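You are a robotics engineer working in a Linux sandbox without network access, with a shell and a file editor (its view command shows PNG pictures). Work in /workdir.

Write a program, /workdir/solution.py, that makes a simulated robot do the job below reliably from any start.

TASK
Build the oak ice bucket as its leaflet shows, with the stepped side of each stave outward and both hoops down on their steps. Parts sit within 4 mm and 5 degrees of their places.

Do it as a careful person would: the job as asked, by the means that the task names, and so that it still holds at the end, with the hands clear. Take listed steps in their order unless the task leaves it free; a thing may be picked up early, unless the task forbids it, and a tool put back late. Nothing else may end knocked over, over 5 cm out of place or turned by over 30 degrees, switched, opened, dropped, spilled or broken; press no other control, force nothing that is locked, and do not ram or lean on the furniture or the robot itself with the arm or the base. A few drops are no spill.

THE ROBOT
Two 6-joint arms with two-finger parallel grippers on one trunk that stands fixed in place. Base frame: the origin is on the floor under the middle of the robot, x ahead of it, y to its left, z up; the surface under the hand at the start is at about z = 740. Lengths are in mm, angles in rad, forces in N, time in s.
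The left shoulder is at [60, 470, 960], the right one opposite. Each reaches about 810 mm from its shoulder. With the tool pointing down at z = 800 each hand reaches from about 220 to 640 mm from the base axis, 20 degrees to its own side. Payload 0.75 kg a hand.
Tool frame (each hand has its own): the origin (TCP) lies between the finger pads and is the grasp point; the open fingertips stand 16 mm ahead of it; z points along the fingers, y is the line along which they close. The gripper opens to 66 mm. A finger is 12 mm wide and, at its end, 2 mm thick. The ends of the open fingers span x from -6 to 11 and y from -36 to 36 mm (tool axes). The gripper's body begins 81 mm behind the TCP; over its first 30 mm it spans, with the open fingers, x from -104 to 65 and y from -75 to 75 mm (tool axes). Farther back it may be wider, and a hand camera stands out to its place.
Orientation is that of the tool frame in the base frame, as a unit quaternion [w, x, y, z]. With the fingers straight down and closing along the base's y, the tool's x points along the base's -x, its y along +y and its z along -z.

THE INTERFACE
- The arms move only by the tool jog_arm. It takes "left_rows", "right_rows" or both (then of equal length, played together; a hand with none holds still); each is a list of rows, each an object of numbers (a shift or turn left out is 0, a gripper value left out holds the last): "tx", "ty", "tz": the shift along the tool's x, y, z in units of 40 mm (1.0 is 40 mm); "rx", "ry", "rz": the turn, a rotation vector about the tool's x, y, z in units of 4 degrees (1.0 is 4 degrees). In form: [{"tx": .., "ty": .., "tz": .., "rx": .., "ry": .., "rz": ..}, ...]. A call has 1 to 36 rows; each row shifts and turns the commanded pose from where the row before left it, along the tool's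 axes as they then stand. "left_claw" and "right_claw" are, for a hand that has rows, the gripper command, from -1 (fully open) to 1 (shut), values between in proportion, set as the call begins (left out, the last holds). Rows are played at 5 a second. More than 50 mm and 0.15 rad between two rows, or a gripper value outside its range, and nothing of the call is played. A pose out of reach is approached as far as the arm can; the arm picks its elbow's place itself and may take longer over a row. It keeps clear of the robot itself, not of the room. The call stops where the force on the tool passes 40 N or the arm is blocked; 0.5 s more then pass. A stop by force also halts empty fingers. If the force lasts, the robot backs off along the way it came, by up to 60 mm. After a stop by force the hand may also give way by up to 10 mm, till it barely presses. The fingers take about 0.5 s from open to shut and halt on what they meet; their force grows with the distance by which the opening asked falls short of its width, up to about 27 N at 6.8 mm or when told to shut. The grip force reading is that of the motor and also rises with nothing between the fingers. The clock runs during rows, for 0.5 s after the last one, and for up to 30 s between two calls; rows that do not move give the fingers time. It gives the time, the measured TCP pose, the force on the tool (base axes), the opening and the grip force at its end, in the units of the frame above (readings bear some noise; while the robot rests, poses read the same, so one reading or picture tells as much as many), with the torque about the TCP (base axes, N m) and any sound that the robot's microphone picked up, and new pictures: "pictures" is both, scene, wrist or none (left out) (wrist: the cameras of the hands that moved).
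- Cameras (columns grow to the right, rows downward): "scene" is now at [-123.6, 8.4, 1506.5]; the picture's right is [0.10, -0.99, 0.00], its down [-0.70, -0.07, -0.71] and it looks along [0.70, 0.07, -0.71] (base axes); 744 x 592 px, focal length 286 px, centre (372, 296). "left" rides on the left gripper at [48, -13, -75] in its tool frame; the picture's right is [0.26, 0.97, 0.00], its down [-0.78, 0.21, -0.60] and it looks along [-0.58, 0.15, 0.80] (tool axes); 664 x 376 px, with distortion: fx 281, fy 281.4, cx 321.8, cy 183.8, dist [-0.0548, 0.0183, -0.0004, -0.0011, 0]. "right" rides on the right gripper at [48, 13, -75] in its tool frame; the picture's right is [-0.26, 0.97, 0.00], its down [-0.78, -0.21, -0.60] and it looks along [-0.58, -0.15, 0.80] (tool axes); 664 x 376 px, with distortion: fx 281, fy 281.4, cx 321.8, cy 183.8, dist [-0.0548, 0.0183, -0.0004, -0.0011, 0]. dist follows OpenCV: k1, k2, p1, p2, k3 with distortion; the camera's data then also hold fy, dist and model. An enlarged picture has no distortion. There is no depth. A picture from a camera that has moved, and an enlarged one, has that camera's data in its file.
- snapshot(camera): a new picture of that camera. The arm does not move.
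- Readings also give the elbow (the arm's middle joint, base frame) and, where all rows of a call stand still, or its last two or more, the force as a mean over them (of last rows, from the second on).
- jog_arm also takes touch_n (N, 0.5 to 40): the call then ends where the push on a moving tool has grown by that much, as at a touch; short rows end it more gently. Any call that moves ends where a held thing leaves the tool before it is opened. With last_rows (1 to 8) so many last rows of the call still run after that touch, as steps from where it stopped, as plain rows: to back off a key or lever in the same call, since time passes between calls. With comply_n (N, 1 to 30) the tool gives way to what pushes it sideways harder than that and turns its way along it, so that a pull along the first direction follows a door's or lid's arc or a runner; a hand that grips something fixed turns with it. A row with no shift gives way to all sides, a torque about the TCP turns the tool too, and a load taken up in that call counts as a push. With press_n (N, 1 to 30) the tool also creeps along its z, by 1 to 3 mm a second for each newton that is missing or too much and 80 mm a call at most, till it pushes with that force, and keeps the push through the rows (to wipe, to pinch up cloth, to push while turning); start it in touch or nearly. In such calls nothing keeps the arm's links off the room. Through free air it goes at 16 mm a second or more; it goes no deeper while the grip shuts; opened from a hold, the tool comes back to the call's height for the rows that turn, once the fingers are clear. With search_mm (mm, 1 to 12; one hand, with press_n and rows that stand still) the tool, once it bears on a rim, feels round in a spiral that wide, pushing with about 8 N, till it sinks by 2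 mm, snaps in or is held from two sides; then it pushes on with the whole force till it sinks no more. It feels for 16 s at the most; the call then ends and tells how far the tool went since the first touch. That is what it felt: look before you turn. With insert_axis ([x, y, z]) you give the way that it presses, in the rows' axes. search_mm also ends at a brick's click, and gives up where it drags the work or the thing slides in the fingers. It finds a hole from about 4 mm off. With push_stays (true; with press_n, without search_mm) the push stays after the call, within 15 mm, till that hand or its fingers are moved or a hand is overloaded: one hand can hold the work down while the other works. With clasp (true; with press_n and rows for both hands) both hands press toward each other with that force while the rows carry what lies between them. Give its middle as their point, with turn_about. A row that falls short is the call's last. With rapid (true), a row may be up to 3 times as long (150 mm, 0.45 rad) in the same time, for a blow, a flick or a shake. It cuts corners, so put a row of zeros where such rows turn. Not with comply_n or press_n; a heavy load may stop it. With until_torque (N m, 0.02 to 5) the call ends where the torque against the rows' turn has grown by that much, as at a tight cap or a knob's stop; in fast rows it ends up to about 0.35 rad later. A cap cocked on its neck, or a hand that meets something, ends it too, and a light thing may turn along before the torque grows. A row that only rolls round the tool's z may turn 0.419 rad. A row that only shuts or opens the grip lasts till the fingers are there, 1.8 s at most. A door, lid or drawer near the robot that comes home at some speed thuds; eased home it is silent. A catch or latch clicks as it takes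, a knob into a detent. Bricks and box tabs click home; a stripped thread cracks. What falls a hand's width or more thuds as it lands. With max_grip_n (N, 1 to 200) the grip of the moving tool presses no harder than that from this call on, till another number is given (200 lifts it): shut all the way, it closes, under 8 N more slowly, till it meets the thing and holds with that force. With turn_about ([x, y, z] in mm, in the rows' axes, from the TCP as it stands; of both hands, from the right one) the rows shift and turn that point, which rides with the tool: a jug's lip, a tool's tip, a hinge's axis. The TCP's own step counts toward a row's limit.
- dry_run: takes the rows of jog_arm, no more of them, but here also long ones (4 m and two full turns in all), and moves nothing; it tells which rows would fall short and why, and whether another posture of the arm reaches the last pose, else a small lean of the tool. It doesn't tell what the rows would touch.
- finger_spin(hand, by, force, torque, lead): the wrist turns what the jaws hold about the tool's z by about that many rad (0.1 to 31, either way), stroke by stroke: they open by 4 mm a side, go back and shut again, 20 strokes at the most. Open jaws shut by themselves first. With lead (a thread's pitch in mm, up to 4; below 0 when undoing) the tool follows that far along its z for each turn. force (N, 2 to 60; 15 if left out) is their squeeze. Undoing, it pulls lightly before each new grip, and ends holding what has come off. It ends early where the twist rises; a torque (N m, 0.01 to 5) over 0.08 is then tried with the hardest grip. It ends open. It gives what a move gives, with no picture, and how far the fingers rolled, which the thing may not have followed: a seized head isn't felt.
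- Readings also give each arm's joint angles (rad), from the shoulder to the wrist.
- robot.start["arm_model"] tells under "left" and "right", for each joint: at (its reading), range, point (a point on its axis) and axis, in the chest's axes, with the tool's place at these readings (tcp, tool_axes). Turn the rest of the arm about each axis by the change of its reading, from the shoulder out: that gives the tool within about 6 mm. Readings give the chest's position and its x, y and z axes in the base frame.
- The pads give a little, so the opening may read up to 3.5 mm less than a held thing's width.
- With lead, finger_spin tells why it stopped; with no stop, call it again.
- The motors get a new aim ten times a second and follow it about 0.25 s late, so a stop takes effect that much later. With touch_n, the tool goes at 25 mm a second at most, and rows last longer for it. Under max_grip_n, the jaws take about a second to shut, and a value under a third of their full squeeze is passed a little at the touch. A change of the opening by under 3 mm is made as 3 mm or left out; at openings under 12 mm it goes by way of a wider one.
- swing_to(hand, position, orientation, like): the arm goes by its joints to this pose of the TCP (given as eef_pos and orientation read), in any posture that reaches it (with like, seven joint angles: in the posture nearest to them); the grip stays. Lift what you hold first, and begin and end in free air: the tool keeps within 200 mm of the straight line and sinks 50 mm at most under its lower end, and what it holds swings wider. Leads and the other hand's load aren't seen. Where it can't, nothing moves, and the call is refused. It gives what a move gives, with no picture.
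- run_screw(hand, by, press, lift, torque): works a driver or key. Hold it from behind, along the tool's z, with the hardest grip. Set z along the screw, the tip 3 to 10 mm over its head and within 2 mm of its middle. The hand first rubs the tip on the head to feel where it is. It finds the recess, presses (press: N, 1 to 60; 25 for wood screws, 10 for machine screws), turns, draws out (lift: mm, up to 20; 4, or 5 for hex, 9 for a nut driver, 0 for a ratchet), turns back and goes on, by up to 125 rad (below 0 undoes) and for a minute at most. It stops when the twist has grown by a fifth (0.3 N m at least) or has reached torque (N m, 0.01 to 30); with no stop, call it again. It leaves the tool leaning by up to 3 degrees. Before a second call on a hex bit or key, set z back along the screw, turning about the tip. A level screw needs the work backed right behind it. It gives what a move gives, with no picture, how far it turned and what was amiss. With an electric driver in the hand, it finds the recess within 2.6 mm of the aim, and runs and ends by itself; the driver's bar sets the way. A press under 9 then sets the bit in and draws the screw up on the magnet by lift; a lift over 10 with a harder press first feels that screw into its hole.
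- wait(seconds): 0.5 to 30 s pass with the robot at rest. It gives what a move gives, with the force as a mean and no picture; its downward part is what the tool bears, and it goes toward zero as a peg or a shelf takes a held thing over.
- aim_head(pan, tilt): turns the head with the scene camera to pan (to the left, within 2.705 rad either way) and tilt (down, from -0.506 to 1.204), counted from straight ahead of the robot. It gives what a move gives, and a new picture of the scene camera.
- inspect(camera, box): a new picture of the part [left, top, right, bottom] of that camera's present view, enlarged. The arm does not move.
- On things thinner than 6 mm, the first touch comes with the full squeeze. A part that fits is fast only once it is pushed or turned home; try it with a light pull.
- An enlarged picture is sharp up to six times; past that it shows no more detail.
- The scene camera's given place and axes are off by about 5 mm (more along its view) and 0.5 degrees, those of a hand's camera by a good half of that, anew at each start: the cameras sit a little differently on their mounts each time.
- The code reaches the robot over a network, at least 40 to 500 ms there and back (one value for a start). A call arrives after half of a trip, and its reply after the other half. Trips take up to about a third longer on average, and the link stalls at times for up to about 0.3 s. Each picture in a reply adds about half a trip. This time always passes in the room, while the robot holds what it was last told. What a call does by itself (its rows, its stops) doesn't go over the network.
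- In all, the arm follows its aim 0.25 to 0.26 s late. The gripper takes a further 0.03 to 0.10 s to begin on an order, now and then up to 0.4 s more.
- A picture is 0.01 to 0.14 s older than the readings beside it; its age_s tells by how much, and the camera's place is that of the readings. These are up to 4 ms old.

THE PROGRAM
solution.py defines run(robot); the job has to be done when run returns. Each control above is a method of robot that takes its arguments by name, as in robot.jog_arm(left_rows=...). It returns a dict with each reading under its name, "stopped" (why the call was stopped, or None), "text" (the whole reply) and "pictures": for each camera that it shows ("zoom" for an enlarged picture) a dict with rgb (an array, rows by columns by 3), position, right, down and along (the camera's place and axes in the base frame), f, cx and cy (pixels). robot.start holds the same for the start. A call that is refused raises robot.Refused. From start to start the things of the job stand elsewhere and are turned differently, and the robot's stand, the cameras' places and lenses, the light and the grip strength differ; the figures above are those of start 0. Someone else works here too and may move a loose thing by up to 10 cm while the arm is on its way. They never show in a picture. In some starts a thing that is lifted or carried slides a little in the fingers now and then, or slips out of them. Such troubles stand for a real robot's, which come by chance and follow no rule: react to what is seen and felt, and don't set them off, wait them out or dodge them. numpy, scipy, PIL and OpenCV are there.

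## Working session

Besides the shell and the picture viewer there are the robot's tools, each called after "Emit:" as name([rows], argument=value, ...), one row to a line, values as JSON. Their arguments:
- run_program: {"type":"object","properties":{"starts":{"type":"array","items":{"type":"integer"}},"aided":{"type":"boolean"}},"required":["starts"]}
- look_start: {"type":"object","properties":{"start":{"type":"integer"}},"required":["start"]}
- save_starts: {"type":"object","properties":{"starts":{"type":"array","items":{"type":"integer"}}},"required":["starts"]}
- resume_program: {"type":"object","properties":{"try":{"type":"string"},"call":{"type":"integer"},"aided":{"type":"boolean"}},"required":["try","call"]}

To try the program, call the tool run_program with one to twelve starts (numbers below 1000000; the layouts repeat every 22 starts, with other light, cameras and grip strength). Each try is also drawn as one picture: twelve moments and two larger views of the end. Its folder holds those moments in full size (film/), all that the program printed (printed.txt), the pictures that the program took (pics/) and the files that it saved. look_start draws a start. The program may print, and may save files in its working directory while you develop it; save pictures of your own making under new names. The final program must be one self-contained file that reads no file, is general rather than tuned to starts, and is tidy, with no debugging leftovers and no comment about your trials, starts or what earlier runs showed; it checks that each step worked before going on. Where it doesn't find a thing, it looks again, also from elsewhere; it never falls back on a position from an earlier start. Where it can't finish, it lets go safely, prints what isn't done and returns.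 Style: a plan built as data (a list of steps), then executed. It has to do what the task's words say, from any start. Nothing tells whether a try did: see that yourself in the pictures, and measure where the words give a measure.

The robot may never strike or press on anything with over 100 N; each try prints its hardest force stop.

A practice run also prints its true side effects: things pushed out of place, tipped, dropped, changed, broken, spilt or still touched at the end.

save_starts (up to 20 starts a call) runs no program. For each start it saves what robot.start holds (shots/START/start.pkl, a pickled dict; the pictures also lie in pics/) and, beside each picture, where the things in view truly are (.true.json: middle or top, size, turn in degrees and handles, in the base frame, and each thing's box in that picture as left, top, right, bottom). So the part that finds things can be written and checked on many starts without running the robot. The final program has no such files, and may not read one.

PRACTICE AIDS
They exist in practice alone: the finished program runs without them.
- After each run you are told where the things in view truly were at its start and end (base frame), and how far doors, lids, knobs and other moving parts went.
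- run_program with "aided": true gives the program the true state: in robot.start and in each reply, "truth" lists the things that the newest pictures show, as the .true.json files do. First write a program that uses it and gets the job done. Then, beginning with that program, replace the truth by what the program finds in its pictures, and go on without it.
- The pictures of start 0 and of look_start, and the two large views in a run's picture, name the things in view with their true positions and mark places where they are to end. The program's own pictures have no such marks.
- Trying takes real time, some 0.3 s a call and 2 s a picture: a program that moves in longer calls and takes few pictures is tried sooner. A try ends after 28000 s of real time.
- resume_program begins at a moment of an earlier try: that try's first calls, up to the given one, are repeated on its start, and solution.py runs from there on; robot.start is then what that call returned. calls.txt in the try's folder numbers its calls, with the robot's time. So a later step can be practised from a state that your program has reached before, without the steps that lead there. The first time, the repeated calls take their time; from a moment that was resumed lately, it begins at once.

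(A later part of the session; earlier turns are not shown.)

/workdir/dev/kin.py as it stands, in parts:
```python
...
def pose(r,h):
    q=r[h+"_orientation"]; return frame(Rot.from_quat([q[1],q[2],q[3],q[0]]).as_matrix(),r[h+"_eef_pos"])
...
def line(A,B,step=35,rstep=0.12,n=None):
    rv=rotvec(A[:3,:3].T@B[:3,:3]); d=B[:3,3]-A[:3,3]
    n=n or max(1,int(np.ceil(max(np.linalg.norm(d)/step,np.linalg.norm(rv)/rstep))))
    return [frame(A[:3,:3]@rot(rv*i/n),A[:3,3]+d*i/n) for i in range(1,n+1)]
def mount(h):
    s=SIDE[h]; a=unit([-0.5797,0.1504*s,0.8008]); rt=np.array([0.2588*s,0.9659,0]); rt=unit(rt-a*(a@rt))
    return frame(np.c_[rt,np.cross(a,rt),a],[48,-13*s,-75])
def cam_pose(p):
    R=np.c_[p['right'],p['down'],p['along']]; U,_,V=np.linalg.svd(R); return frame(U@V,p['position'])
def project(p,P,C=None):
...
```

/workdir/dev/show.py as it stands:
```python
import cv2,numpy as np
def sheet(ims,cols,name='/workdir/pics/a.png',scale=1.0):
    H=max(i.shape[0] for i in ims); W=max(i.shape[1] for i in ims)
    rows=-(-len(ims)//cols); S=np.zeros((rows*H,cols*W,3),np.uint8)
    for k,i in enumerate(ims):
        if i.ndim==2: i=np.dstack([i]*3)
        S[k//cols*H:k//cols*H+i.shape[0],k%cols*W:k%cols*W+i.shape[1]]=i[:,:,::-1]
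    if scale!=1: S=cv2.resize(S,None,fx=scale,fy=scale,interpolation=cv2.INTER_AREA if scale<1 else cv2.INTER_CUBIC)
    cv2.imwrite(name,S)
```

View /workdir/pics/a.png

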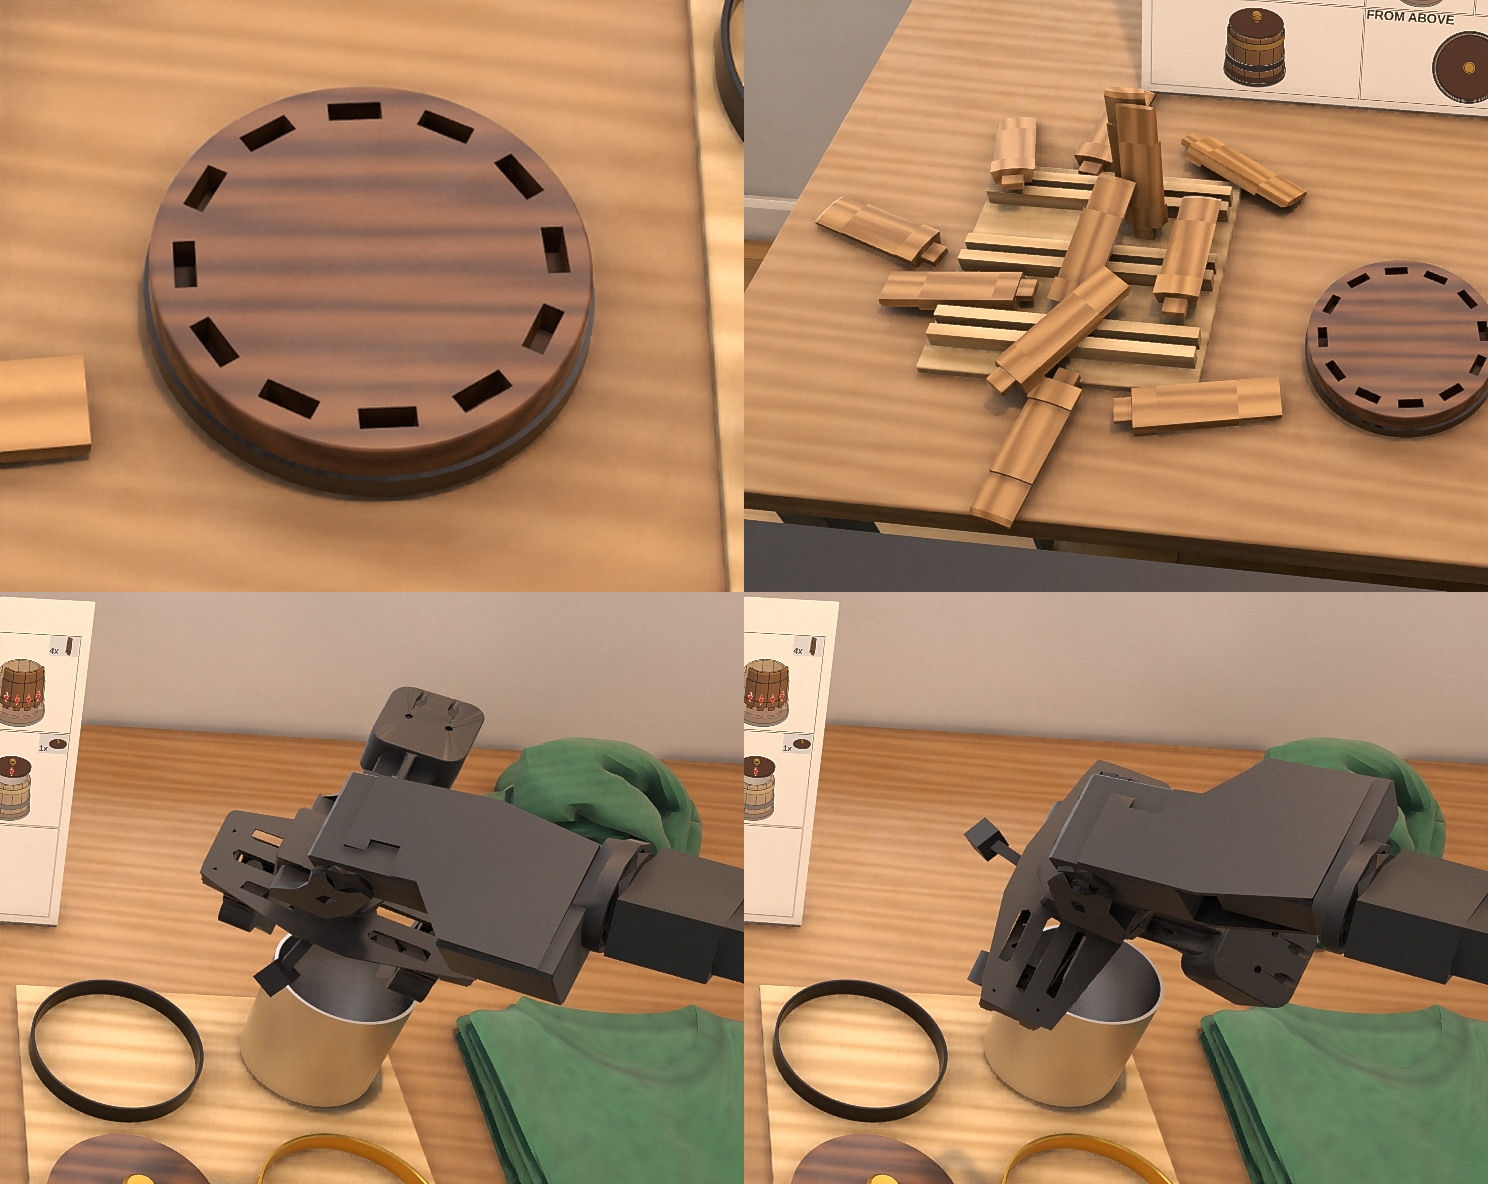

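```bash
mkdir -p /workdir/src && cd /workdir/src && cat > p10_geometry.py <<'EOF'
"""Builds the oak ice bucket: twelve staves, two hoops, the liner and the lid.

Lengths are in mm, angles in rad, poses are 4 x 4 matrices in the base frame.
"""
import itertools
from dataclasses import dataclass, field

import cv2
import numpy as np
from scipy.optimize import least_squares
from scipy.spatial import ConvexHull
from scipy.spatial.transform import Rotation

# ---------------------------------------------------------------- geometry

UP = np.array([0.0, 0.0, 1.0])


def rot(vector):
    return cv2.Rodrigues(np.asarray(vector, float))[0]


def rot_x(angle):
    return rot([angle, 0, 0])


def rot_y(angle):
    return rot([0, angle, 0])


def rot_z(angle):
    return rot([0, 0, angle])


def rotvec(R):
    return Rotation.from_matrix(R).as_rotvec()


def frame(R=None, origin=(0, 0, 0)):
    T = np.eye(4)
    T[:3, 3] = origin
    if R is not None:
        T[:3, :3] = R
    return T


def shift(x=0.0, y=0.0, z=0.0):
    return frame(None, (x, y, z))


def inv(T):
    return frame(T[:3, :3].T, -T[:3, :3].T @ T[:3, 3])


def apply(T, points):
    return np.asarray(points, float) @ T[:3, :3].T + T[:3, 3]


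def norm(v):
    return np.linalg.norm(v, axis=-1)


def unit(v):
    v = np.asarray(v, float)
    return v / norm(v)[..., None]


def heading(v):
    return np.arctan2(v[1], v[0])


def nudge(T, x):
    """Poses shifted by x[:3] and turned about their origins by x[3:], in base axes."""
    T = T.copy()
    T[..., :3, 3] += x[..., :3]
    T[..., :3, :3] = Rotation.from_rotvec(x[..., 3:]).as_matrix() @ T[..., :3, :3]
    return T


def difference(A, B):
    """The nudge that takes pose A to pose B."""
    return np.r_[B[:3, 3] - A[:3, 3], rotvec(B[:3, :3] @ A[:3, :3].T)]


def between(A, B, step=12.0, turn=0.06):
    """Poses along the straight way from A (left out) to B."""
    d = difference(A, B)
    count = max(1, int(np.ceil(max(norm(d[:3]) / step, norm(d[3:]) / turn))))
    return [nudge(A, d * i / count) for i in range(1, count + 1)]


def ring(radius, z, count=48):
    angles = np.linspace(0, 2 * np.pi, count + 1)
    return np.c_[radius * np.cos(angles), radius * np.sin(angles), np.full(count + 1, z)]


def corners(x, y, z):
    return np.array(list(itertools.product(x, y, z)), float)


# -------------------------------------------------------------- kinematics

SIDE = {"left": 1, "right": -1}
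UPPER_ARM, ELBOW_BEND, FOREARM, HAND = np.hypot(60, 300), np.arctan2(60, 300), 300.0, 200.0
JOINT_LOW = np.array([-3.05, -1.81, 0.035, -3.05, -1.83, -3.05])
JOINT_HIGH = np.array([3.05, 1.22, 3.10, 3.05, 2.19, 3.05])


def shoulder(side):
    return np.array([60.0, 470.0 * side, 960.0])


def chain(side, q):
    """The tool's pose, and a point and the axis of each joint."""
    base = shoulder(side)
    R1 = rot_z(-side * q[0])
    R2 = R1 @ rot_y(q[1])
    R3 = R2 @ rot_y(q[2] - np.pi / 2)
    R4 = R3 @ rot_x(-side * q[3])
    R5 = R4 @ rot_y(q[4])
    R6 = R5 @ rot_x(-side * q[5])
    elbow = base + R2 @ [60, 0, 300]
    wrist = elbow + FOREARM * R3[:, 0]
    tool = frame(np.array([-R6[:, 2], R6[:, 1], R6[:, 0]]).T, wrist + HAND * R6[:, 0])
    axes = [-side * R1[:, 2], R1[:, 1], R1[:, 1], -side * R3[:, 0], R4[:, 1], -side * R5[:, 0]]
    return tool, np.array([base, base, elbow, wrist, wrist, wrist]), np.array(axes)


def forward(side, q):
    return chain(side, q)[0]


def postures(side, T):
    """All joint angles, elbow up, that put the tool at T."""
    d = T[:3, 3] - HAND * T[:3, 2] - shoulder(side)
    reach = norm(d)
    if not 120 < reach < UPPER_ARM + FOREARM - 0.2:
        return []
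    waist = heading(d)
    lift = (np.pi / 2 - np.arctan2(d[2], np.hypot(d[0], d[1])) - ELBOW_BEND
            - np.arccos((UPPER_ARM ** 2 + reach ** 2 - FOREARM ** 2) / (2 * UPPER_ARM * reach)))
    elbow = np.arccos((reach ** 2 - UPPER_ARM ** 2 - FOREARM ** 2) / (2 * UPPER_ARM * FOREARM)) + ELBOW_BEND
    M = (rot_z(waist) @ rot_y(lift + elbow - np.pi / 2)).T @ (T[:3, [2, 1, 0]] * [1, 1, -1])
    found = [np.array([-side * waist, lift, elbow,
                       -side * np.arctan2(flip * M[1, 0], -flip * M[2, 0]),
                       flip * np.arccos(min(1.0, max(-1.0, M[0, 0]))),
                       -side * np.arctan2(flip * M[0, 1], flip * M[0, 2])]) for flip in (1, -1)]
    return [q for q in found if (q > JOINT_LOW).all() and (q < JOINT_HIGH).all()]


def nearest_posture(side, T, like):
    return min(postures(side, T), key=lambda q: np.abs(q - like).sum(), default=None)


def gravity_torque(side, q):
    """Rough torque of the arm's own weight about each joint, in N m."""
    tool, points, axes = chain(side, q)
    links = [(0.8, (points[1] + points[2]) / 2, 2), (0.7, (points[2] + points[3]) / 2, 3),
             (0.8, apply(tool, [-12, 0, -120]), 6)]
    torque = np.zeros(6)
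    for mass, centre, count in links:
        lever = centre - points[:count]
        torque[:count] += 9.81e-3 * mass * (lever[:, 0] * axes[:count, 1] - lever[:, 1] * axes[:count, 0])
    return torque
EOF
cat > p20_vision.py <<'EOF'
from p10_geometry import *
# ------------------------------------------------------------ edge matching

BINS = 16


def edge_kernel(angle):
    y, x = np.mgrid[-7:8, -7:8]
    across = x * np.cos(angle) + y * np.sin(angle)
    along = y * np.cos(angle) - x * np.sin(angle)
    kernel = across * np.exp(-0.5 * (across / 0.8) ** 2 - 0.5 * (along / 2.6) ** 2)
    return np.float32(kernel / (kernel * across).sum())


KERNELS = [edge_kernel(k * np.pi / BINS) for k in range(BINS)]


def peak_offset(before, peak, after):
    return 0.5 * (before - after) / np.minimum(before - 2 * peak + after, -1e-9)


def given_pose(picture):
    U, _, V = np.linalg.svd(np.c_[picture["right"], picture["down"], picture["along"]])
    return frame(U @ V, picture["position"])


class Camera:
    """A pinhole camera at a pose."""

    def __init__(self, picture, pose):
        self.height, self.width = picture["rgb"].shape[:2]
        self.f = picture["f"]
        self.centre = np.array([picture["cx"], picture["cy"]]) - 0.5
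        self.pose = pose

    @property
    def eye(self):
        return self.pose[:3, 3]

    def project(self, points):
        X = apply(inv(self.pose), points)
        return X[..., :2] / np.maximum(X[..., 2:], 5) * self.f + self.centre

    def rays(self, pixels):
        flat = (np.asarray(pixels) - self.centre) / self.f
        return unit(np.concatenate([flat, np.ones(flat.shape[:-1] + (1,))], -1) @ self.pose[:3, :3].T)

    def on_plane(self, pixels, z):
        rays = self.rays(pixels)
        return self.eye + rays * ((z - self.eye[2]) / np.minimum(rays[..., 2], -1e-3))[..., None]

    def scale(self, point):
        """Pixels to the millimetre at a point."""
        return self.f / ((point - self.eye) @ self.pose[:3, 2])

    def outline(self, hulls):
        """Mask of what these convex bodies cover."""
        mask = np.zeros((self.height, self.width), np.uint8)
        for hull in hulls:
            depth = (hull - self.eye) @ self.pose[:3, 2]
            near, far = hull[depth < 8], hull[depth >= 8]
            if len(far):
                share = (8 - depth[depth < 8, None]) / (depth[depth >= 8] - depth[depth < 8, None])
                cut = near[:, None] + share[..., None] * (far - near[:, None])
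                pixels = np.clip(self.project(np.r_[far, cut.reshape(-1, 3)]), -3e4, 3e4)
                cv2.fillConvexPoly(mask, np.int32(cv2.convexHull(np.float32(pixels)) * 8), 1, shift=3)
        return mask > 0


class View(Camera):
    """An undistorted picture reduced to its sharp edges; `hiders` are bodies to leave out."""

    def __init__(self, picture, pose, hiders=()):
        super().__init__(picture, pose)
        self.rgb = picture["rgb"]
        self.given = given_pose(picture)
        self.hidden = self.outline(hiders)
        self._find_edges()
        self._index_edges()

    def _find_edges(self):
        grey = np.sqrt(np.float32(self.rgb) @ np.float32([0.35, 0.5, 0.15]) + 12)
        response = np.array([cv2.filter2D(grey, -1, kernel) for kernel in KERNELS])
        noise = 1.48 * np.median(np.abs(response[2::4, ::3, ::3]))
        strong = np.maximum(response.max(0), -response.min(0)) > max(2 * noise, 0.02)
        y, x = np.array(np.nonzero((strong & ~self.hidden)[5:-5, 5:-5])) + 5
        size = np.abs(response[:, y, x])
        k, n = size.argmax(0), np.arange(len(x))
        peak, sign = size[k, n], np.sign(response[k, y, x])
        angle = (k + peak_offset(size[k - 1, n], peak, size[(k + 1) % BINS, n])) * np.pi / BINS

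        def beside(across, along=0):
            u = x + across * np.cos(angle) - along * np.sin(angle)
            v = y + across * np.sin(angle) + along * np.cos(angle)
            i, j = v.astype(int), u.astype(int)
            u, v = u - j, v - i
            return sign * ((response[k, i, j] * (1 - u) + response[k, i, j + 1] * u) * (1 - v)
                           + (response[k, i + 1, j] * (1 - u) + response[k, i + 1, j + 1] * u) * v)

        before, after = beside(-1), beside(1)
        crest = (peak >= before) & (peak > after)
        x, y, k, peak, sign, angle, before, after = (
            a[crest] for a in (x, y, k, peak, sign, angle, before, after))
        flanks = np.array([beside(-2.2), beside(2.2)])
        sharpness = (peak - np.maximum(0, np.minimum(flanks, peak).mean(0))) / np.hypot(2.6 * noise, 0.07)
        halo = (flanks.min(0) < -3.5 * peak) | (np.minimum(beside(0, -3), beside(0, 3)) < 0.25 * peak)
        weight = sharpness ** 3 / (1 + sharpness ** 3) * ~halo
        keep = np.nonzero(weight > max(0.35, np.sort(weight)[-60000:].min(initial=1)))[0]
        normal = np.c_[np.cos(angle), np.sin(angle)]
        place = np.c_[x, y] + normal * peak_offset(before, peak, after)[:, None]
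        # Edge 0 stands for "none near".
        self.pixel = np.r_[[[0, 0]], np.c_[x, y][keep]]
        self.place = np.float32(np.r_[[[-999, -999]], place[keep]])
        self.normal = np.float32(np.r_[[[1, 0]], normal[keep]])
        self.angle, self.weight, self.contrast = (
            np.float32(np.r_[0, a[keep]]) for a in (angle % np.pi, weight, peak))

    def _index_edges(self):
        self.nearest = np.zeros((BINS, self.height, self.width), np.uint16)
        self.density = np.zeros((BINS, self.height // 4 + 1, self.width // 4 + 1), np.float32)
        for k in range(BINS):
            alike = np.abs((self.angle * BINS / np.pi - k + BINS / 2) % BINS - BINS / 2) < 1.25
            alike[0] = True
            edges = np.nonzero(alike)[0]
            x, y = self.pixel[edges].T
            blank = np.ones((self.height, self.width), np.uint8)
            blank[y, x] = 0
            labels = cv2.distanceTransformWithLabels(blank, cv2.DIST_L2, 3, labelType=cv2.DIST_LABEL_PIXEL)[1]
            self.nearest[k] = np.r_[0, edges][labels]
            np.add.at(self.density[k], (y // 4, x // 4), self.weight[edges] / 16)
            self.density[k] = cv2.GaussianBlur(self.density[k], (0, 0), 2.5)


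class Shape:
    """Samples along a solid's edges, with a table of the directions from which each is seen.

    A line is (points, window); a window (nx, ny, nz, low, high) limits the cosine between
    that normal and the way to the eye. Edges that fall within `merge` mm count as one.
    """

    def __init__(self, lines, hulls, step=4.0, merge=0.0):
        samples, windows = [], []
        for points, window in lines:
            for a, b in itertools.pairwise(np.array(points, float)):
                count = max(1, round(norm(b - a) / step))
                samples += [np.r_[a + (b - a) * (i + 0.5) / count, unit(b - a), norm(b - a) / count]
                            for i in range(count)]
                windows += [window or (0, 0, 0, -1, 1)] * count
        samples, windows = np.float32(samples), np.float32(windows)
        self.points, self.tangents, self.lengths = samples[:, :3].copy(), samples[:, 3:6].copy(), samples[:, 6]
        self.hulls = [np.array(hull, float) for hull in hulls]
        turn, tilt = (np.mgrid[-36:36, 0:60].reshape(2, -1) + 0.5) * [[np.pi / 36], [np.pi / 60]]
        ways = np.float32(np.c_[np.cos(turn) * np.sin(tilt), np.sin(turn) * np.sin(tilt), np.cos(tilt)])
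        facing = ways @ windows[:, :3].T
        seen = (facing > windows[:, 3]) & (facing < windows[:, 4])
        for hull in self.hulls:
            seen &= self._misses(hull, ways)
        self.seen = np.float32(seen)
        if merge:
            self.seen /= 1 + self._doubles(ways, step, merge)
        self.seen = np.float16(self.seen)

    def _misses(self, hull, ways):
        enter = np.full((len(ways), len(self.points)), 0.3, np.float32)
        leave = np.full_like(enter, 1e4)
        for plane in np.float32(np.unique(ConvexHull(hull).equations.round(4), axis=0)):
            slope = ways @ plane[:3]
            slope[np.abs(slope) < 1e-5] = 1e-5
            cross = -(self.points @ plane[:3] + plane[3] + 0.12) / slope[:, None]
            enter[slope < 0] = np.maximum(enter[slope < 0], cross[slope < 0])
            leave[slope > 0] = np.minimum(leave[slope > 0], cross[slope > 0])
        return enter >= leave

    def _doubles(self, ways, step, merge):
        apart = self.points[:, None] - self.points
        along = np.abs((apart * self.tangents).sum(2))
        i, j = np.nonzero((np.abs(self.tangents @ self.tangents.T) > 0.9) & (along < 0.75 * step)
                          & (norm(apart) < 40) & (norm(np.cross(apart, self.tangents)) > 0.3))
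        doubles = np.zeros_like(self.seen)
        for a, b in zip(i, j):
            gap = (ways @ np.cross(self.tangents[a], apart[a, b])) ** 2
            gap /= np.maximum(1 - (ways @ self.tangents[a]) ** 2, 1e-3)
            overlap = min(1, 0.35 * (self.lengths[a] + self.lengths[b]) / (along[a, b] + 0.5 * step))
            doubles[:, a] += self.seen[:, b] * np.exp(-gap / merge ** 2) * overlap
        return doubles

    def visible(self, eyes):
        d = eyes[:, None] - self.points
        turn = np.minimum((np.arctan2(d[..., 1], d[..., 0]) + np.pi) * (36 / np.pi), 71).astype(int)
        tilt = np.minimum(np.arctan2(np.hypot(d[..., 0], d[..., 1]), d[..., 2]) * (60 / np.pi), 59).astype(int)
        return np.float32(self.seen[turn * 60 + tilt, np.arange(len(self.points))])

    def placed(self, T):
        return [apply(T, hull) for hull in self.hulls]


class Match:
    """A shape at n poses, projected into a view; each sample paired with the nearest like edge."""

    def __init__(self, view, shape, poses):
        self.view = view
        M = np.float32(inv(view.pose) @ poses)
        back = M[:, :3, :3].transpose(0, 2, 1)
        self.lever = shape.points @ back
        X, D = self.lever + M[:, None, :3, 3], shape.tangents @ back
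        depth = np.maximum(X[..., 2], 10)
        self.u, self.v, self.scale = X[..., 0] / depth, X[..., 1] / depth, np.float32(view.f) / depth
        du, dv = D[..., 0] - self.u * D[..., 2], D[..., 1] - self.v * D[..., 2]
        length = np.hypot(du, dv) + 1e-6
        self.nx, self.ny = -dv / length, du / length
        self.x = self.u * np.float32(view.f) + np.float32(view.centre[0])
        self.y = self.v * np.float32(view.f) + np.float32(view.centre[1])
        i = np.clip(self.y + 0.5, 0, view.height - 1).astype(int)
        j = np.clip(self.x + 0.5, 0, view.width - 1).astype(int)
        k = np.rint(np.arctan2(self.ny, self.nx) * (BINS / np.pi)).astype(int) % BINS
        self.cell = k, i // 4, j // 4
        self.visible = shape.visible(-(back @ M[:, :3, 3:])[..., 0])
        inside = (i > 5) & (i < view.height - 6) & (j > 5) & (j < view.width - 6) & ~view.hidden[i, j]
        self.length = self.visible * inside * shape.lengths * np.minimum(length, 1)
        edge = view.nearest[k, i, j]
        dx, dy = view.place[edge, 0] - self.x, view.place[edge, 1] - self.y
        self.error = dx * self.nx + dy * self.ny
        self.miss = self.error ** 2 + 0.5 * np.maximum(np.abs(dy * self.nx - dx * self.ny) - 1.5, 0) ** 2
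        self.strength = view.weight[edge]

    def normal_equations(self, sigma):
        """Robust least squares for a nudge of each pose, with edges trusted to sigma mm."""
        variance = np.maximum((sigma * self.scale) ** 2, 0.6)
        weight = 0.1 * self.length * self.strength / variance / (1 + self.miss / variance) ** 2
        slope = np.stack([self.nx, self.ny, -self.nx * self.u - self.ny * self.v], -1) * self.scale[..., None]
        R = np.float32(self.view.pose[:3, :3].T)
        J = np.concatenate([slope @ R, np.cross(self.lever, slope) @ R], -1)
        weighted = (J * weight[..., None]).transpose(0, 2, 1)
        return weighted @ J, (weighted @ self.error[..., None])[..., 0]

    def hits(self, sigma):
        return self.strength * np.exp(-0.5 * self.miss / np.maximum(sigma * self.scale, 0.7) ** 2)

    def score(self, sigma):
        """Log odds that the edges come from the shape and not from chance."""
        chance = np.minimum(self.view.density[self.cell] * 2.5 * np.maximum(sigma * self.scale, 0.7) + 0.06, 1)
        return (self.length * np.log(0.45 + 0.55 * self.hits(sigma) / chance)).sum(-1)


LOOSE = (6, 6, 6, 0.15, 0.15, 0.15)
FINE = (2, 1.2, 0.8, 0.5, 0.4, 0.3)


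def refine(views, shape, poses, sigmas=FINE, freedom=LOOSE):
    for sigma in sigmas:
        H, b = np.diag(1 / np.square(freedom)), 0
        for view in views:
            dH, db = Match(view, shape, poses).normal_equations(sigma)
            H, b = H + dH, b + db
        poses = nudge(poses, np.linalg.solve(H, b[..., None])[..., 0])
    return poses


def score(views, shape, poses, sigma=0.4):
    return sum(Match(view, shape, poses).score(sigma) for view in views)


def fit(views, shape, guess, spread, tries=24, rounds=2, freedom=LOOSE):
    """The best pose within about `spread` of the guess, and its score."""
    rng = np.random.default_rng(0)
    for n in range(rounds):
        jumps = rng.normal(size=(tries, 6)) * spread * np.linspace(0, 1, tries)[:, None] / (1 + n)
        poses = refine(views, shape, nudge(np.repeat(guess[None], tries, 0), jumps), freedom=freedom)
        scores = score(views, shape, poses)
        guess = poses[scores.argmax()]
    return guess, scores.max()
EOF
cat > p30_parts.py <<'EOF'
from p20_vision import *
# ------------------------------------------------------------------- parts

TABLE_Z = 740.0
BOTTOM_HEIGHT = 26.0
SLOT_RING = 62.0
SLOTS = 12
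STAVE_HALF = 62.0
SHOULDER = -48.2
STAVE_BACK = 58.95
STAVE_WEDGE = np.radians(14.7)
STAVE_PROFILE = [(71.9, SHOULDER), (71.9, -30.1), (69.0, -30.1), (69.0, 29.9),
                 (66.0, 29.9), (66.0, 58.0), (63.5, STAVE_HALF)]
TENON = (-8.75, 8.75), (-3.25, 3.25), (-STAVE_HALF, SHOULDER)


def box_edges(x, y, z):
    round_trip = [[x[0], y[0]], [x[1], y[0]], [x[1], y[1]], [x[0], y[1]], [x[0], y[0]]]
    return ([([p + [h] for p in round_trip], None) for h in z]
            + [([p + [z[0]], p + [z[1]]], None) for p in round_trip[:4]])


def stave_solid(pieces=4):
    """x runs across the stave, y to its stepped side, z from the tenon to the top."""
    def point(radius, side, z):
        return [radius * np.sin(side * STAVE_WEDGE), radius * np.cos(side * STAVE_WEDGE) - SLOT_RING, z]

    def arc(radius, z):
        return [point(radius, side, z) for side in np.linspace(-1, 1, pieces + 1)]

    def back(z):
        return [point(STAVE_BACK, side, z) for side in (-1, 1)]

    rim = STAVE_PROFILE + [(STAVE_BACK, STAVE_HALF), (STAVE_BACK, SHOULDER), STAVE_PROFILE[0]]
    lines = [(arc(*p), None) for p in STAVE_PROFILE] + [(back(z), None) for z in (STAVE_HALF, SHOULDER)]
    lines += [([point(r, side, z) for r, z in rim], None) for side in (-1, 1)] + box_edges(*TENON)
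    lines += [(back(STAVE_PROFILE[n][1]), (0, -1, 0, 0.2, 2)) for n in (2, 4)]
    hulls = [corners(*TENON)]
    for n in (0, 2, 4):
        for side in (-0.67, -0.33, 0, 0.33, 0.67):
            grazing = np.sin(side * STAVE_WEDGE), np.cos(side * STAVE_WEDGE), 0, -0.043, 0.043
            lines.append(([point(r, side, z) for r, z in STAVE_PROFILE[n:n + 2]], grazing))
        section = [(STAVE_PROFILE[n][0], SHOULDER)] + STAVE_PROFILE[n + 1:n + 3]
        hulls.append(sum((arc(*p) for p in section), []) + back(SHOULDER) + back(section[-1][1]))
    return lines, hulls


def long_edges(lines, hulls):
    return [([a, b], window) for points, window in lines for a, b in itertools.pairwise(points)
            if norm(np.subtract(a, b)) > 6], hulls


def bottom_solid():
    """The origin is the middle of the top face; slot 0 lies along x."""
    slot = np.array(box_edges((SLOT_RING - 3.65, SLOT_RING + 3.65), (-9.25, 9.25), (0, 0))[0][0])
    lines = [(slot @ rot_z(k * 2 * np.pi / SLOTS).T, None) for k in range(SLOTS)]
    wood, foot = [(73.5, 0), (73.5, -16)], [(76, -16), (76, -BOTTOM_HEIGHT)]
    return (lines + [(ring(*r), None) for r in wood + foot],
            [np.concatenate([ring(*r) for r in rings]) for rings in (wood, foot)])


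STAVE = Shape(*stave_solid(), merge=1.3)
STAVE_SKETCH = Shape(*long_edges(*stave_solid(2)), step=13.0, merge=2.5)
BOTTOM = Shape(*bottom_solid(), step=6.0)


def seat(bottom, slot):
    """The pose of a stave that is home in this slot."""
    return bottom @ frame(rot_z(slot * 2 * np.pi / SLOTS - np.pi / 2)) @ shift(0, SLOT_RING, -SHOULDER)


def round_centres(view, rings, count=4, cell=2.0):
    """Likely middles (x, y) of level circles, given as (radius, z), best first."""
    votes = np.zeros((600, 900), np.float32)
    corner = np.array([0.0, -900.0])
    tangent = view.normal[:, ::-1] * [-1, 1]
    for radius, z in rings:
        at = view.on_plane(view.place, z)[:, :2]
        along = view.on_plane(view.place + tangent, z)[:, :2] - at
        for sense in (-1, 1):
            spot = np.rint((at + sense * radius * unit(along)[:, ::-1] * [-1, 1] - corner) / cell).astype(int)
            inside = ((spot >= 0) & (spot < votes.shape)).all(1)
            np.add.at(votes, tuple(spot[inside].T), (view.weight * np.minimum(norm(along), 2))[inside])
    votes = cv2.GaussianBlur(votes, (0, 0), 1.5) - cv2.GaussianBlur(votes, (0, 0), 5)
    peaks = np.argwhere(votes == cv2.dilate(votes, np.ones((9, 9))))
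    return peaks[np.argsort(-votes[tuple(peaks.T)])[:count]] * cell + corner


def find_bottom(view):
    """The bottom's pose and score in a view that may be some degrees off."""
    top = TABLE_Z + BOTTOM_HEIGHT
    centres = round_centres(view, [(73.5, top), (SLOT_RING + 3.65, top), (SLOT_RING - 3.65, top)])
    poses = np.array([frame(rot_z(yaw), [*centre, top]) for centre in centres
                      for yaw in np.radians(np.arange(0, 30, 5))])
    poses = refine([view], BOTTOM, poses, (5, 4, 3, 3, 2, 2, 1.5, 1))
    return fit([view], BOTTOM, poses[score([view], BOTTOM, poses, 1).argmax()], [4, 4, 6, 0.04, 0.04, 0.04])
EOF
cat > /workdir/dev/dbg.py <<'EOF'
import sys; sys.path.insert(0,'/workdir/src')
import pickle,time
from p20_vision import *
from show import sheet
np.set_printoptions(precision=2,suppress=True,linewidth=200)
COL=[(0,255,0),(0,255,255),(255,0,255),(255,255,255),(0,90,255),(255,0,0)]
def draw(view,items,scale=1,labels=None):
    im=cv2.resize(view.rgb,None,fx=scale,fy=scale,interpolation=cv2.INTER_CUBIC)
    h=cv2.resize(np.uint8(view.hidden),im.shape[1::-1],interpolation=cv2.INTER_NEAREST)>0; im[h]=im[h]*[1,.8,1]+[0,50,0]
    for n,(shape,T) in enumerate(items):
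        m=Match(view,shape,T[None])
        for x,y,nx,ny,w in zip(m.x[0],m.y[0],m.nx[0],m.ny[0],m.length[0]):
            if w>0: cv2.line(im,tuple(np.int32((np.array([x-ny,y+nx])+.5)*scale*8-4)),tuple(np.int32((np.array([x+ny,y-nx])+.5)*scale*8-4)),COL[n%6],1,cv2.LINE_AA,3)
        if labels: cv2.putText(im,str(labels[n]),tuple(np.int32(view.project(T[:3,3])*scale)-[12,0]),0,.45,(0,0,0),1)
    return im
def desc(T): return '%s yaw %.0f tilt %.0f ny %.2f'%(T[:3,3].round(1),np.degrees(np.arctan2(T[1,0],T[0,0])),np.degrees(np.arccos(np.clip(T[2,2],-1,1))),T[2,1])
def dd(x): return np.r_[x[:3],np.degrees(x[3:])].round(1)
EOF
cd /workdir/dev && cat > t_bottom.py <<'EOF'
from dbg import *
t=time.time()
from p30_parts import *
print('import',time.time()-t)
for run in ('005_start0','005_start2','006_start9','006_start13'):
    L=pickle.load(open(f'../runs/{run}/log.pkl','rb')); out=[]; tv=tf_=0
    tb=[t for t in L[0]['truth'] if t['name']=='bucket bottom'][0]
    for l in [l for l in L if l['tag'] in('cal','bottom','pile')][:24]:
        t=time.time(); v=View(l['pic'],given_pose(l['pic'])); tv+=time.time()-t; t=time.time(); T,s=find_bottom(v); tf_+=time.time()-t
        out.append((l['tag'][0],int(s),int(norm(T[:3,3]-tb['centre']-[0,0,13]))))
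    print(run,out,tv/len(out),tf_/len(out))
EOF
OPENBLAS_NUM_THREADS=1 python t_bottom.py
```

```text
import 0.7360513210296631
005_start0 [('b', 1056, 1), ('p', 1157, 4), ('c', 1165, 18), ('c', 1063, 17), ('c', 1182, 17), ('c', 1453, 21), ('c', 1226, 12), ('c', 1139, 15)] 0.22507217526435852 0.06047961115837097
005_start2 [('b', 1085, 1), ('p', 1126, 4), ('c', 1338, 5), ('c', 1083, 9), ('c', 922, 11), ('c', 1116, 11), ('c', 1295, 13), ('c', 1181, 18)] 0.23009803891181946 0.06239250302314758
006_start9 [('b', 1190, 2), ('p', 1205, 2), ('c', 959, 12), ('c', 1098, 21), ('c', 958, 14), ('c', 1172, 3), ('c', 963, 8), ('c', 1092, 9), ('c', 970, 15), ('c', 1006, 22), ('c', -23, 26), ('c', 983, 14), ('c', 933, 11), ('c', 895, 13), ('c', 941, 14), ('c', 1014, 11), ('c', 927, 13), ('c', 345, 20), ('c', 1044, 8), ('c', 832, 12), ('c', 1069, 15), ('c', 1057, 14), ('c', 888, 16), ('c', 1060, 14)] 0.2035675048828125 0.061374942461649575
006_start13 [('b', 1136, 6), ('p', 1167, 4), ('c', 1069, 15), ('c', 1019, 13), ('c', 954, 12), ('c', 1103, 9), ('c', 1032, 18), ('c', 1002, 13), ('c', 1181, 11), ('c', 1183, 7), ('c', 1026, 7), ('c', 319, 21), ('c', 1098, 11), ('c', 1100, 11), ('c', 1042, 7), ('c', 1133, 5), ('c', 1110, 13), ('c', 1061, 15), ('c', 1160, 16), ('c', 1121, 15), ('c', 966, 12), ('c', 1102, 14), ('c', 337, 12), ('c', 1138, 8)] 0.20337411761283875 0.06170613567034403
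```

```bash
cd /workdir/src && cat > p40_robot.py <<'EOF'
from p30_parts import *
# -------------------------------------------------------------- the robot

DOWN = np.diag([-1.0, 1.0, -1.0])
OPEN = 66.0


class Trouble(Exception):
    """A step did not go as planned."""


def mean_pose(poses):
    return frame(Rotation.from_matrix([T[:3, :3] for T in poses]).mean().as_matrix(),
                 np.mean([T[:3, 3] for T in poses], 0))


class Arm:
    """One arm: its calibration, its friction, and where it is and was told to be."""

    def __init__(self, name, start):
        self.name, self.side = name, SIDE[name]
        self.read(start)
        self.offset = np.zeros(6)
        self.given_mount = inv(forward(self.side, self.reading)) @ given_pose(start["pictures"][name])
        self.mount = self.given_mount
        self.command = forward(self.side, self.reading)
        self.goal = self.reading.copy()
        self.trend = np.zeros(6)
        self.bias = np.zeros(6)
        self.lag = np.radians([0.1, 0.9, 0.4, 0.3, 0.3, 0.35])
        self.sag = np.radians([0, -0.3, -0.1, 0, 0, 0])

    def read(self, reply):
        self.reading = np.delete(np.array(reply[self.name + "_joint angles"], float), 2)
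        self.width = reply[self.name + "_grip_width"]
        self.force = np.array(reply[self.name + "_force"])

    @property
    def joints(self):
        return self.reading + self.offset

    @property
    def pose(self):
        return forward(self.side, self.joints)

    def camera_pose(self, reading, given):
        """The true pose of the hand camera; its given pose is finer than the joint readings."""
        fine = inv(forward(self.side, reading) @ self.given_mount) @ given
        return forward(self.side, reading + self.offset) @ self.mount @ fine

    def solve(self, T, like=None):
        return nearest_posture(self.side, T, self.goal if like is None else like)

    def lead(self, q):
        """The commanded pose that brings the joints from the last goal to q, against their friction."""
        self.trend = np.clip(self.trend + (q - self.goal) / 0.002, -1, 1)
        self.goal = q
        extra = self.bias + self.lag * self.trend + self.sag * gravity_torque(self.side, q)
        return forward(self.side, q - self.offset + extra)

    def tool_for_view(self, eye, target, down):
        """The tool pose that shows the target above the fingers, seen from the eye."""
        z = unit(target - eye)
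        y = unit(down - z * (z @ down))
        return frame(np.array([np.cross(y, z), y, z]).T @ rot_x(-0.28), eye) @ inv(self.mount)


def row(A, B):
    step = inv(A) @ B
    values = np.r_[step[:3, 3] / 40, rotvec(step[:3, :3]) / np.radians(4)]
    return dict(zip(("tx", "ty", "tz", "rx", "ry", "rz"), values.tolist()))


def joint_way(side, start, end, step=32.0):
    """Joint angles from start (left out) to end, in steps that suit one row each."""
    count = max(1, int(np.ceil(np.abs(end - start).max() / 0.17)))
    while True:
        way = np.linspace(start, end, count + 1)
        poses = [forward(side, q) for q in way]
        worst = max(max(norm(d[:3]) / step, norm(d[3:]) / 0.11)
                    for d in itertools.starmap(difference, itertools.pairwise(poses)))
        if worst <= 1:
            return list(way[1:])
        count = int(np.ceil(count * worst))


class Rig:
    """The robot, moved and read in true coordinates."""

    def __init__(self, robot):
        self.robot = robot
        self.reply = robot.start
        self.arms = {name: Arm(name, robot.start) for name in SIDE}
        self.left, self.right = self.arms.values()
        self.pictures = dict(robot.start["pictures"])
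        self.head_error = np.eye(4)

    def call(self, control, **arguments):
        self.reply = getattr(self.robot, control)(**arguments)
        for arm in self.arms.values():
            arm.read(self.reply)
        return self.reply

    def send(self, commands, **options):
        """Plays commanded poses, one list for each arm; gives the reason for a stop, if any."""
        rows = {}
        for arm, poses in commands.items():
            poses = [P for A, B in itertools.pairwise([arm.command] + poses) for P in between(A, B, 48, 0.145)]
            rows[arm] = [arm.command] + poses
        length = max(map(len, rows.values())) - 1
        for first in range(0, length, 36):
            arguments = {}
            for arm, poses in rows.items():
                part = (poses + [poses[-1]] * length)[first:min(first + 36, length) + 1]
                arguments[arm.name + "_rows"] = [row(A, B) for A, B in itertools.pairwise(part)]
                arm.command = part[-1]
            if self.call("jog_arm", **arguments, **options)["stopped"]:
                for arm in rows:
                    self.resync(arm)
                return self.reply["stopped"]
        return None

    def resync(self, arm):
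        """After a stop the robot has set its command to where the tool got."""
        arm.goal = arm.joints
        arm.command = forward(arm.side, arm.reading)

    def anchor(self, arm, q):
        """Goes to nearby joint angles by an absolute command, which ends all drift."""
        arm.command = arm.lead(q)
        x, y, z, w = Rotation.from_matrix(arm.command[:3, :3]).as_quat().tolist()
        self.call("swing_to", hand=arm.name, position=arm.command[:3, 3].tolist(), orientation=[w, x, y, z],
                  like=np.insert(q - arm.offset, 2, 0).tolist())

    def follow(self, ways, **options):
        return self.send({arm: [arm.lead(q) for q in way] for arm, way in ways.items()}, **options)

    def swing(self, goals, **options):
        return self.follow({arm: joint_way(arm.side, arm.goal, q) for arm, q in goals.items()}, **options)

    def straight(self, arm, T, step=12.0, **options):
        way = [arm.goal]
        for P in between(forward(arm.side, arm.goal), T, step):
            way.append(arm.solve(P, way[-1]))
            if way[-1] is None:
                raise Trouble("a straight move leaves the arm's reach")
        return self.follow({arm: way[1:]}, **options)

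    def grip(self, arm, width, **options):
        claw = {arm.name + "_claw": float(np.clip(1 - 2 * width / OPEN, -1, 1))}
        return self.send({arm: [arm.command]}, **claw, **options)

    def turn_head(self, pan, tilt):
        self.pictures["scene"] = self.call("aim_head", pan=float(pan), tilt=float(tilt))["pictures"]["scene"]

    def camera(self, name):
        """The named camera as it stands, with its whole field."""
        picture = self.pictures[name]
        if name == "scene":
            return Camera(picture, given_pose(picture) @ self.head_error)
        return Camera(picture, self.arms[name].pose @ self.arms[name].mount)

    def look(self, name, points, hiders=()):
        """An enlarged view that takes in these points."""
        camera = self.camera(name)
        size = np.array([camera.width, camera.height])
        pixels = np.clip(camera.project(points), 0, size)
        half = size / 2 * np.clip((np.ptp(pixels, axis=0) / size).max(), 1 / 6, 1)
        middle = np.clip((pixels.min(0) + pixels.max(0)) / 2, half, size - half)
        box = np.rint(np.r_[middle - half, middle + half]).astype(int).tolist()
        picture = self.robot.inspect(camera=name, box=box)["pictures"]["zoom"]
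        if name == "scene":
            return View(picture, given_pose(picture) @ self.head_error, hiders)
        arm = self.arms[name]
        return View(picture, arm.camera_pose(arm.reading, given_pose(picture)), hiders)


def calibrate(sightings, guess):
    """Finds joint offsets and camera mounts from sightings of the bottom; gives its pose and the misfit.

    A sighting is (arm, joint reading, given camera pose, the bottom's pose in the camera).
    """
    arms = list(dict.fromkeys(arm for arm, *_ in sightings))
    for arm in arms:
        arm.given_mount = mean_pose([inv(forward(arm.side, reading)) @ given
                                     for owner, reading, given, _ in sightings if owner is arm])
    prior = np.r_[np.tile([0.03, 0.01, 0.01, 0.06, 0.06, 0.06, 2.5, 2.5, 2.5, 0.005, 0.005, 0.005], len(arms)),
                  30, 30, 0.5, 0.001, 0.001, 1]

    def misfits(x):
        for n, arm in enumerate(arms):
            arm.offset = x[12 * n:12 * n + 6].copy()
            arm.mount = nudge(arm.given_mount, x[12 * n + 6:12 * n + 12])
        bottom = nudge(guess, x[-6:])
        errors = np.array([difference(bottom, arm.camera_pose(reading, given) @ seen)
                           for arm, reading, given, seen in sightings])
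        errors[:, 5] = (errors[:, 5] + np.pi / SLOTS) % (2 * np.pi / SLOTS) - np.pi / SLOTS
        return errors / [0.4, 0.4, 0.4, 0.005, 0.005, 0.003]

    x = np.zeros(len(prior))
    for loss in ("soft_l1", "cauchy"):
        x = least_squares(lambda x: np.r_[misfits(x).ravel(), x / prior], x, x_scale=prior,
                          loss=loss, f_scale=2, max_nfev=15).x
    return nudge(guess, x[-6:]), np.abs(misfits(x)).max(1)
EOF
cat > /workdir/dev/exp.py <<'EOF'
from dbg import *
from p40_robot import *
def parkq(arm): return arm.solve(frame(DOWN,[300,540*arm.side,1100]))
def cyl(c,r,z0,z1): return np.r_[ring(r,z0,8),ring(r,z1,8)]+[c[0],c[1],0]
class Rec(Rig):
    def __init__(s,robot): super().__init__(robot); s.log=[]; s.moves=[]; s.truth=robot.start.get('truth')
    def call(s,c,**a):
        r=super().call(c,**a)
        s.moves.append(dict(c=c,t=r['t'],stop=r['stopped'],**{n:(x.command.copy(),x.reading.copy(),x.goal.copy(),x.trend.copy(),x.force.copy()) for n,x in s.arms.items()})); return r
    def keep(s,v,tag,**k):
        s.log.append(dict(tag=tag,pic=dict(rgb=v.rgb,f=v.f,cx=v.centre[0]+.5,cy=v.centre[1]+.5),pose=v.pose,given=v.given,tools={n:a.pose for n,a in s.arms.items()},widths={n:a.width for n,a in s.arms.items()},**k)); return v
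    def save(s): pickle.dump((s.log,s.moves,{n:(a.offset,a.mount) for n,a in s.arms.items()}),open('log.pkl','wb'))
def setup(robot,n=8):
    g=Rec(robot); rng=np.random.default_rng(1)
    for a in g.arms.values(): g.anchor(a,a.goal)
    g.swing({a:parkq(a) for a in g.arms.values()}); g.turn_head(.1,.8); g.truth=g.reply.get('truth')
    v=g.look('scene',cyl([490,10],260,740,770)); B,s=find_bottom(v)
    sv=g.look('scene',cyl(B[:3,3],100,740,770)); Bs,s=find_bottom(sv); B=frame(rot_z(heading(Bs[:,0])),[*Bs[:2,3],766])
    S=[]
    for a in g.arms.values():
        C=[]
        while len(C)<120:
            l=rng.uniform(0,1.0); az,a2=rng.uniform(-3.2,3.2,2); eye=B[:3,3]+rng.uniform(230,380)*np.array([np.sin(l)*np.cos(az),np.sin(l)*np.sin(az),np.cos(l)])
            P=a.tool_for_view(eye,B[:3,3],np.array([np.cos(a2),np.sin(a2),0]))
            if P[2,3]>940 and P[0,3]<540 and P[2,2]<-.1: C+=[q for q in postures(a.side,P) if abs(q[3])<1.55 and .4<q[2]<2.6 and abs(q[4])>.2 and abs(q[5])<2.6]
        def J(q):
            T,P,A=chain(a.side,q); cam=T@a.mount
            j=np.c_[np.r_[np.cross(A,B[:3,3]-P).T,A.T*100]*.05,np.r_[T[:3,:3],np.zeros((3,3))]*2.5,np.r_[np.cross(T[:3,:3].T,B[:3,3]-cam[:3,3]).T,T[:3,:3]*100]*.005,np.eye(6)[:,[0,1,5]]*20]/.4
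            return j.T@j
        Js=[J(q) for q in C]; H=np.eye(15); pick=[]
        for k in range(n):
            i=int(np.argmax([np.linalg.slogdet(H+j)[1] for j in Js])); H=H+Js.pop(i); pick.append(C.pop(i))
        while pick:
            q=pick.pop(int(np.argmin([np.abs(q-a.goal).max() for q in pick])))
            way=joint_way(a.side,a.goal,q)
            if min(forward(a.side,w)[2,3] for w in way)<920 or max(forward(a.side,w)[0,3] for w in way)>570: g.swing({a:a.solve(frame(DOWN,[380,200*a.side,1050]))})
            g.swing({a:q}); v=g.look(a.name,cyl(B[:3,3],105,740,790)); T,s=find_bottom(v)
            if s>600: S.append((a,a.reading,v.given,inv(v.pose)@T))
        g.swing({a:parkq(a)})
    t=time.time(); B,mis=calibrate(S,B); print('cal',len(S),mis.round(1),desc(B),'%.1fs'%(time.time()-t),'t=%.0f'%g.reply['t'])
    for a in g.arms.values(): print(a.name,np.degrees(a.offset),a.mount[:3,3],a.given_mount[:3,3]); a.goal=a.goal+a.offset
    k=np.round((heading(B[:,0])-heading(Bs[:,0]))/(np.pi/6)); g.head_error=inv(sv.given)@B@inv(Bs@frame(rot_z(k*np.pi/6)))@sv.pose
    print('head',dd(difference(np.eye(4),g.head_error)))
    return g,B
EOF
cat > /workdir/solution.py <<'EOF'
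import sys; sys.path.insert(0,'/workdir/dev')
from exp import *
def run(robot):
    g,B=setup(robot); L,R=g.left,g.right; c=B[:3,3]
    try:
        # hand pictures: right hand horizontal, pointing +y; seen by the scene camera and the left camera
        for roll,w in ((0,66),(np.pi/2,66),(np.pi/2,10)):
            P=frame(rot_z(np.pi/2)@rot_y(np.pi/2)@rot_z(roll),[360,0,1000]); g.swing({R:R.solve(P)}); g.grip(R,w)
            pts=apply(P,corners((-80,80),(-80,80),(-130,30))); g.keep(g.look('scene',pts),'hand')
            for eye in ([370,-10,1270],):
                V=L.tool_for_view(np.array(eye,float),apply(P,[0,0,-50]),np.array([0,1.,0])); q=L.solve(V)
                if q is not None: g.swing({L:q}); g.keep(g.look('left',pts),'hand'); g.swing({L:parkq(L)})
        # friction ramp
        a=R; u=unit((c-shoulder(-1))*[1,1,0]); P=frame(rot_z(heading(u))@rot_y(-.6)@DOWN,[*(shoulder(-1)+u*600)[:2],930]); q=a.solve(P); g.swing({a:q})
        qc=a.solve(a.command); print('ramp',len(g.moves))
        for d in [1]*6+[-1]*16+[1]*16:
            qc=qc+np.radians(.2)*d; g.send({a:[forward(-1,qc)]})
        g.call('wait',seconds=3); g.call('wait',seconds=10); g.anchor(a,q); print(g.reply['text'][:200])
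        g.swing({R:parkq(R)})
        # push the bottom toward the robot with a closed gripper
        a=min(g.arms.values(),key=lambda a:norm(c-shoulder(a.side))); u=unit((c-shoulder(a.side))*[1,1,0])
        k=int(np.argmin([norm(seat(B,k)[:3,3]-shoulder(a.side)) for k in range(12)])); S=seat(B,k+3); p=S[:3,3]*[1,1,0]+[0,0,766]
        y=S[:3,1]; 
        Rr=min((np.array([np.cross(s*y,-UP),s*y,-UP]).T for s in (1,-1)),key=lambda M:M[:,0]@u); Rr=Rr@rot_y(.25)
        if (Rr[:,2]@u)<0: Rr=Rr@rot_y(-.5)
        tip=frame(Rr,p)@shift(-2.5,0,-16); g.swing({a:a.solve(shift(z=60)@tip)},**{a.name+'_claw':1}); g.straight(a,shift(z=12)@tip)
        print('above',dd(difference(shift(z=12)@tip,a.pose)))
        for i in range(3):
            e=a.goal-a.joints; a.bias+=e*.8; g.follow({a:[a.goal]}); print('servo',dd(difference(shift(z=12)@tip,a.pose)))
        g.keep(g.look(a.name,cyl(p,50,766,800)),'tip'); g.keep(g.look('scene',cyl(c,100,740,800)),'tip')
        g.straight(a,shift(z=-9)@tip,step=4); print('in',dd(difference(tip,a.pose)),a.force); g.keep(g.look(a.name,cyl(p,50,766,800)),'tip')
        for i in range(1,5):
            g.straight(a,shift(x=-15*i,z=-9)@tip,step=5); print('drag',dd(difference(tip,a.pose)),a.force,g.reply['stopped'])
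        g.straight(a,shift(z=80)@a.pose); g.swing({a:parkq(a)})
    finally: g.save()
EOF
```

```text
(no output)
```

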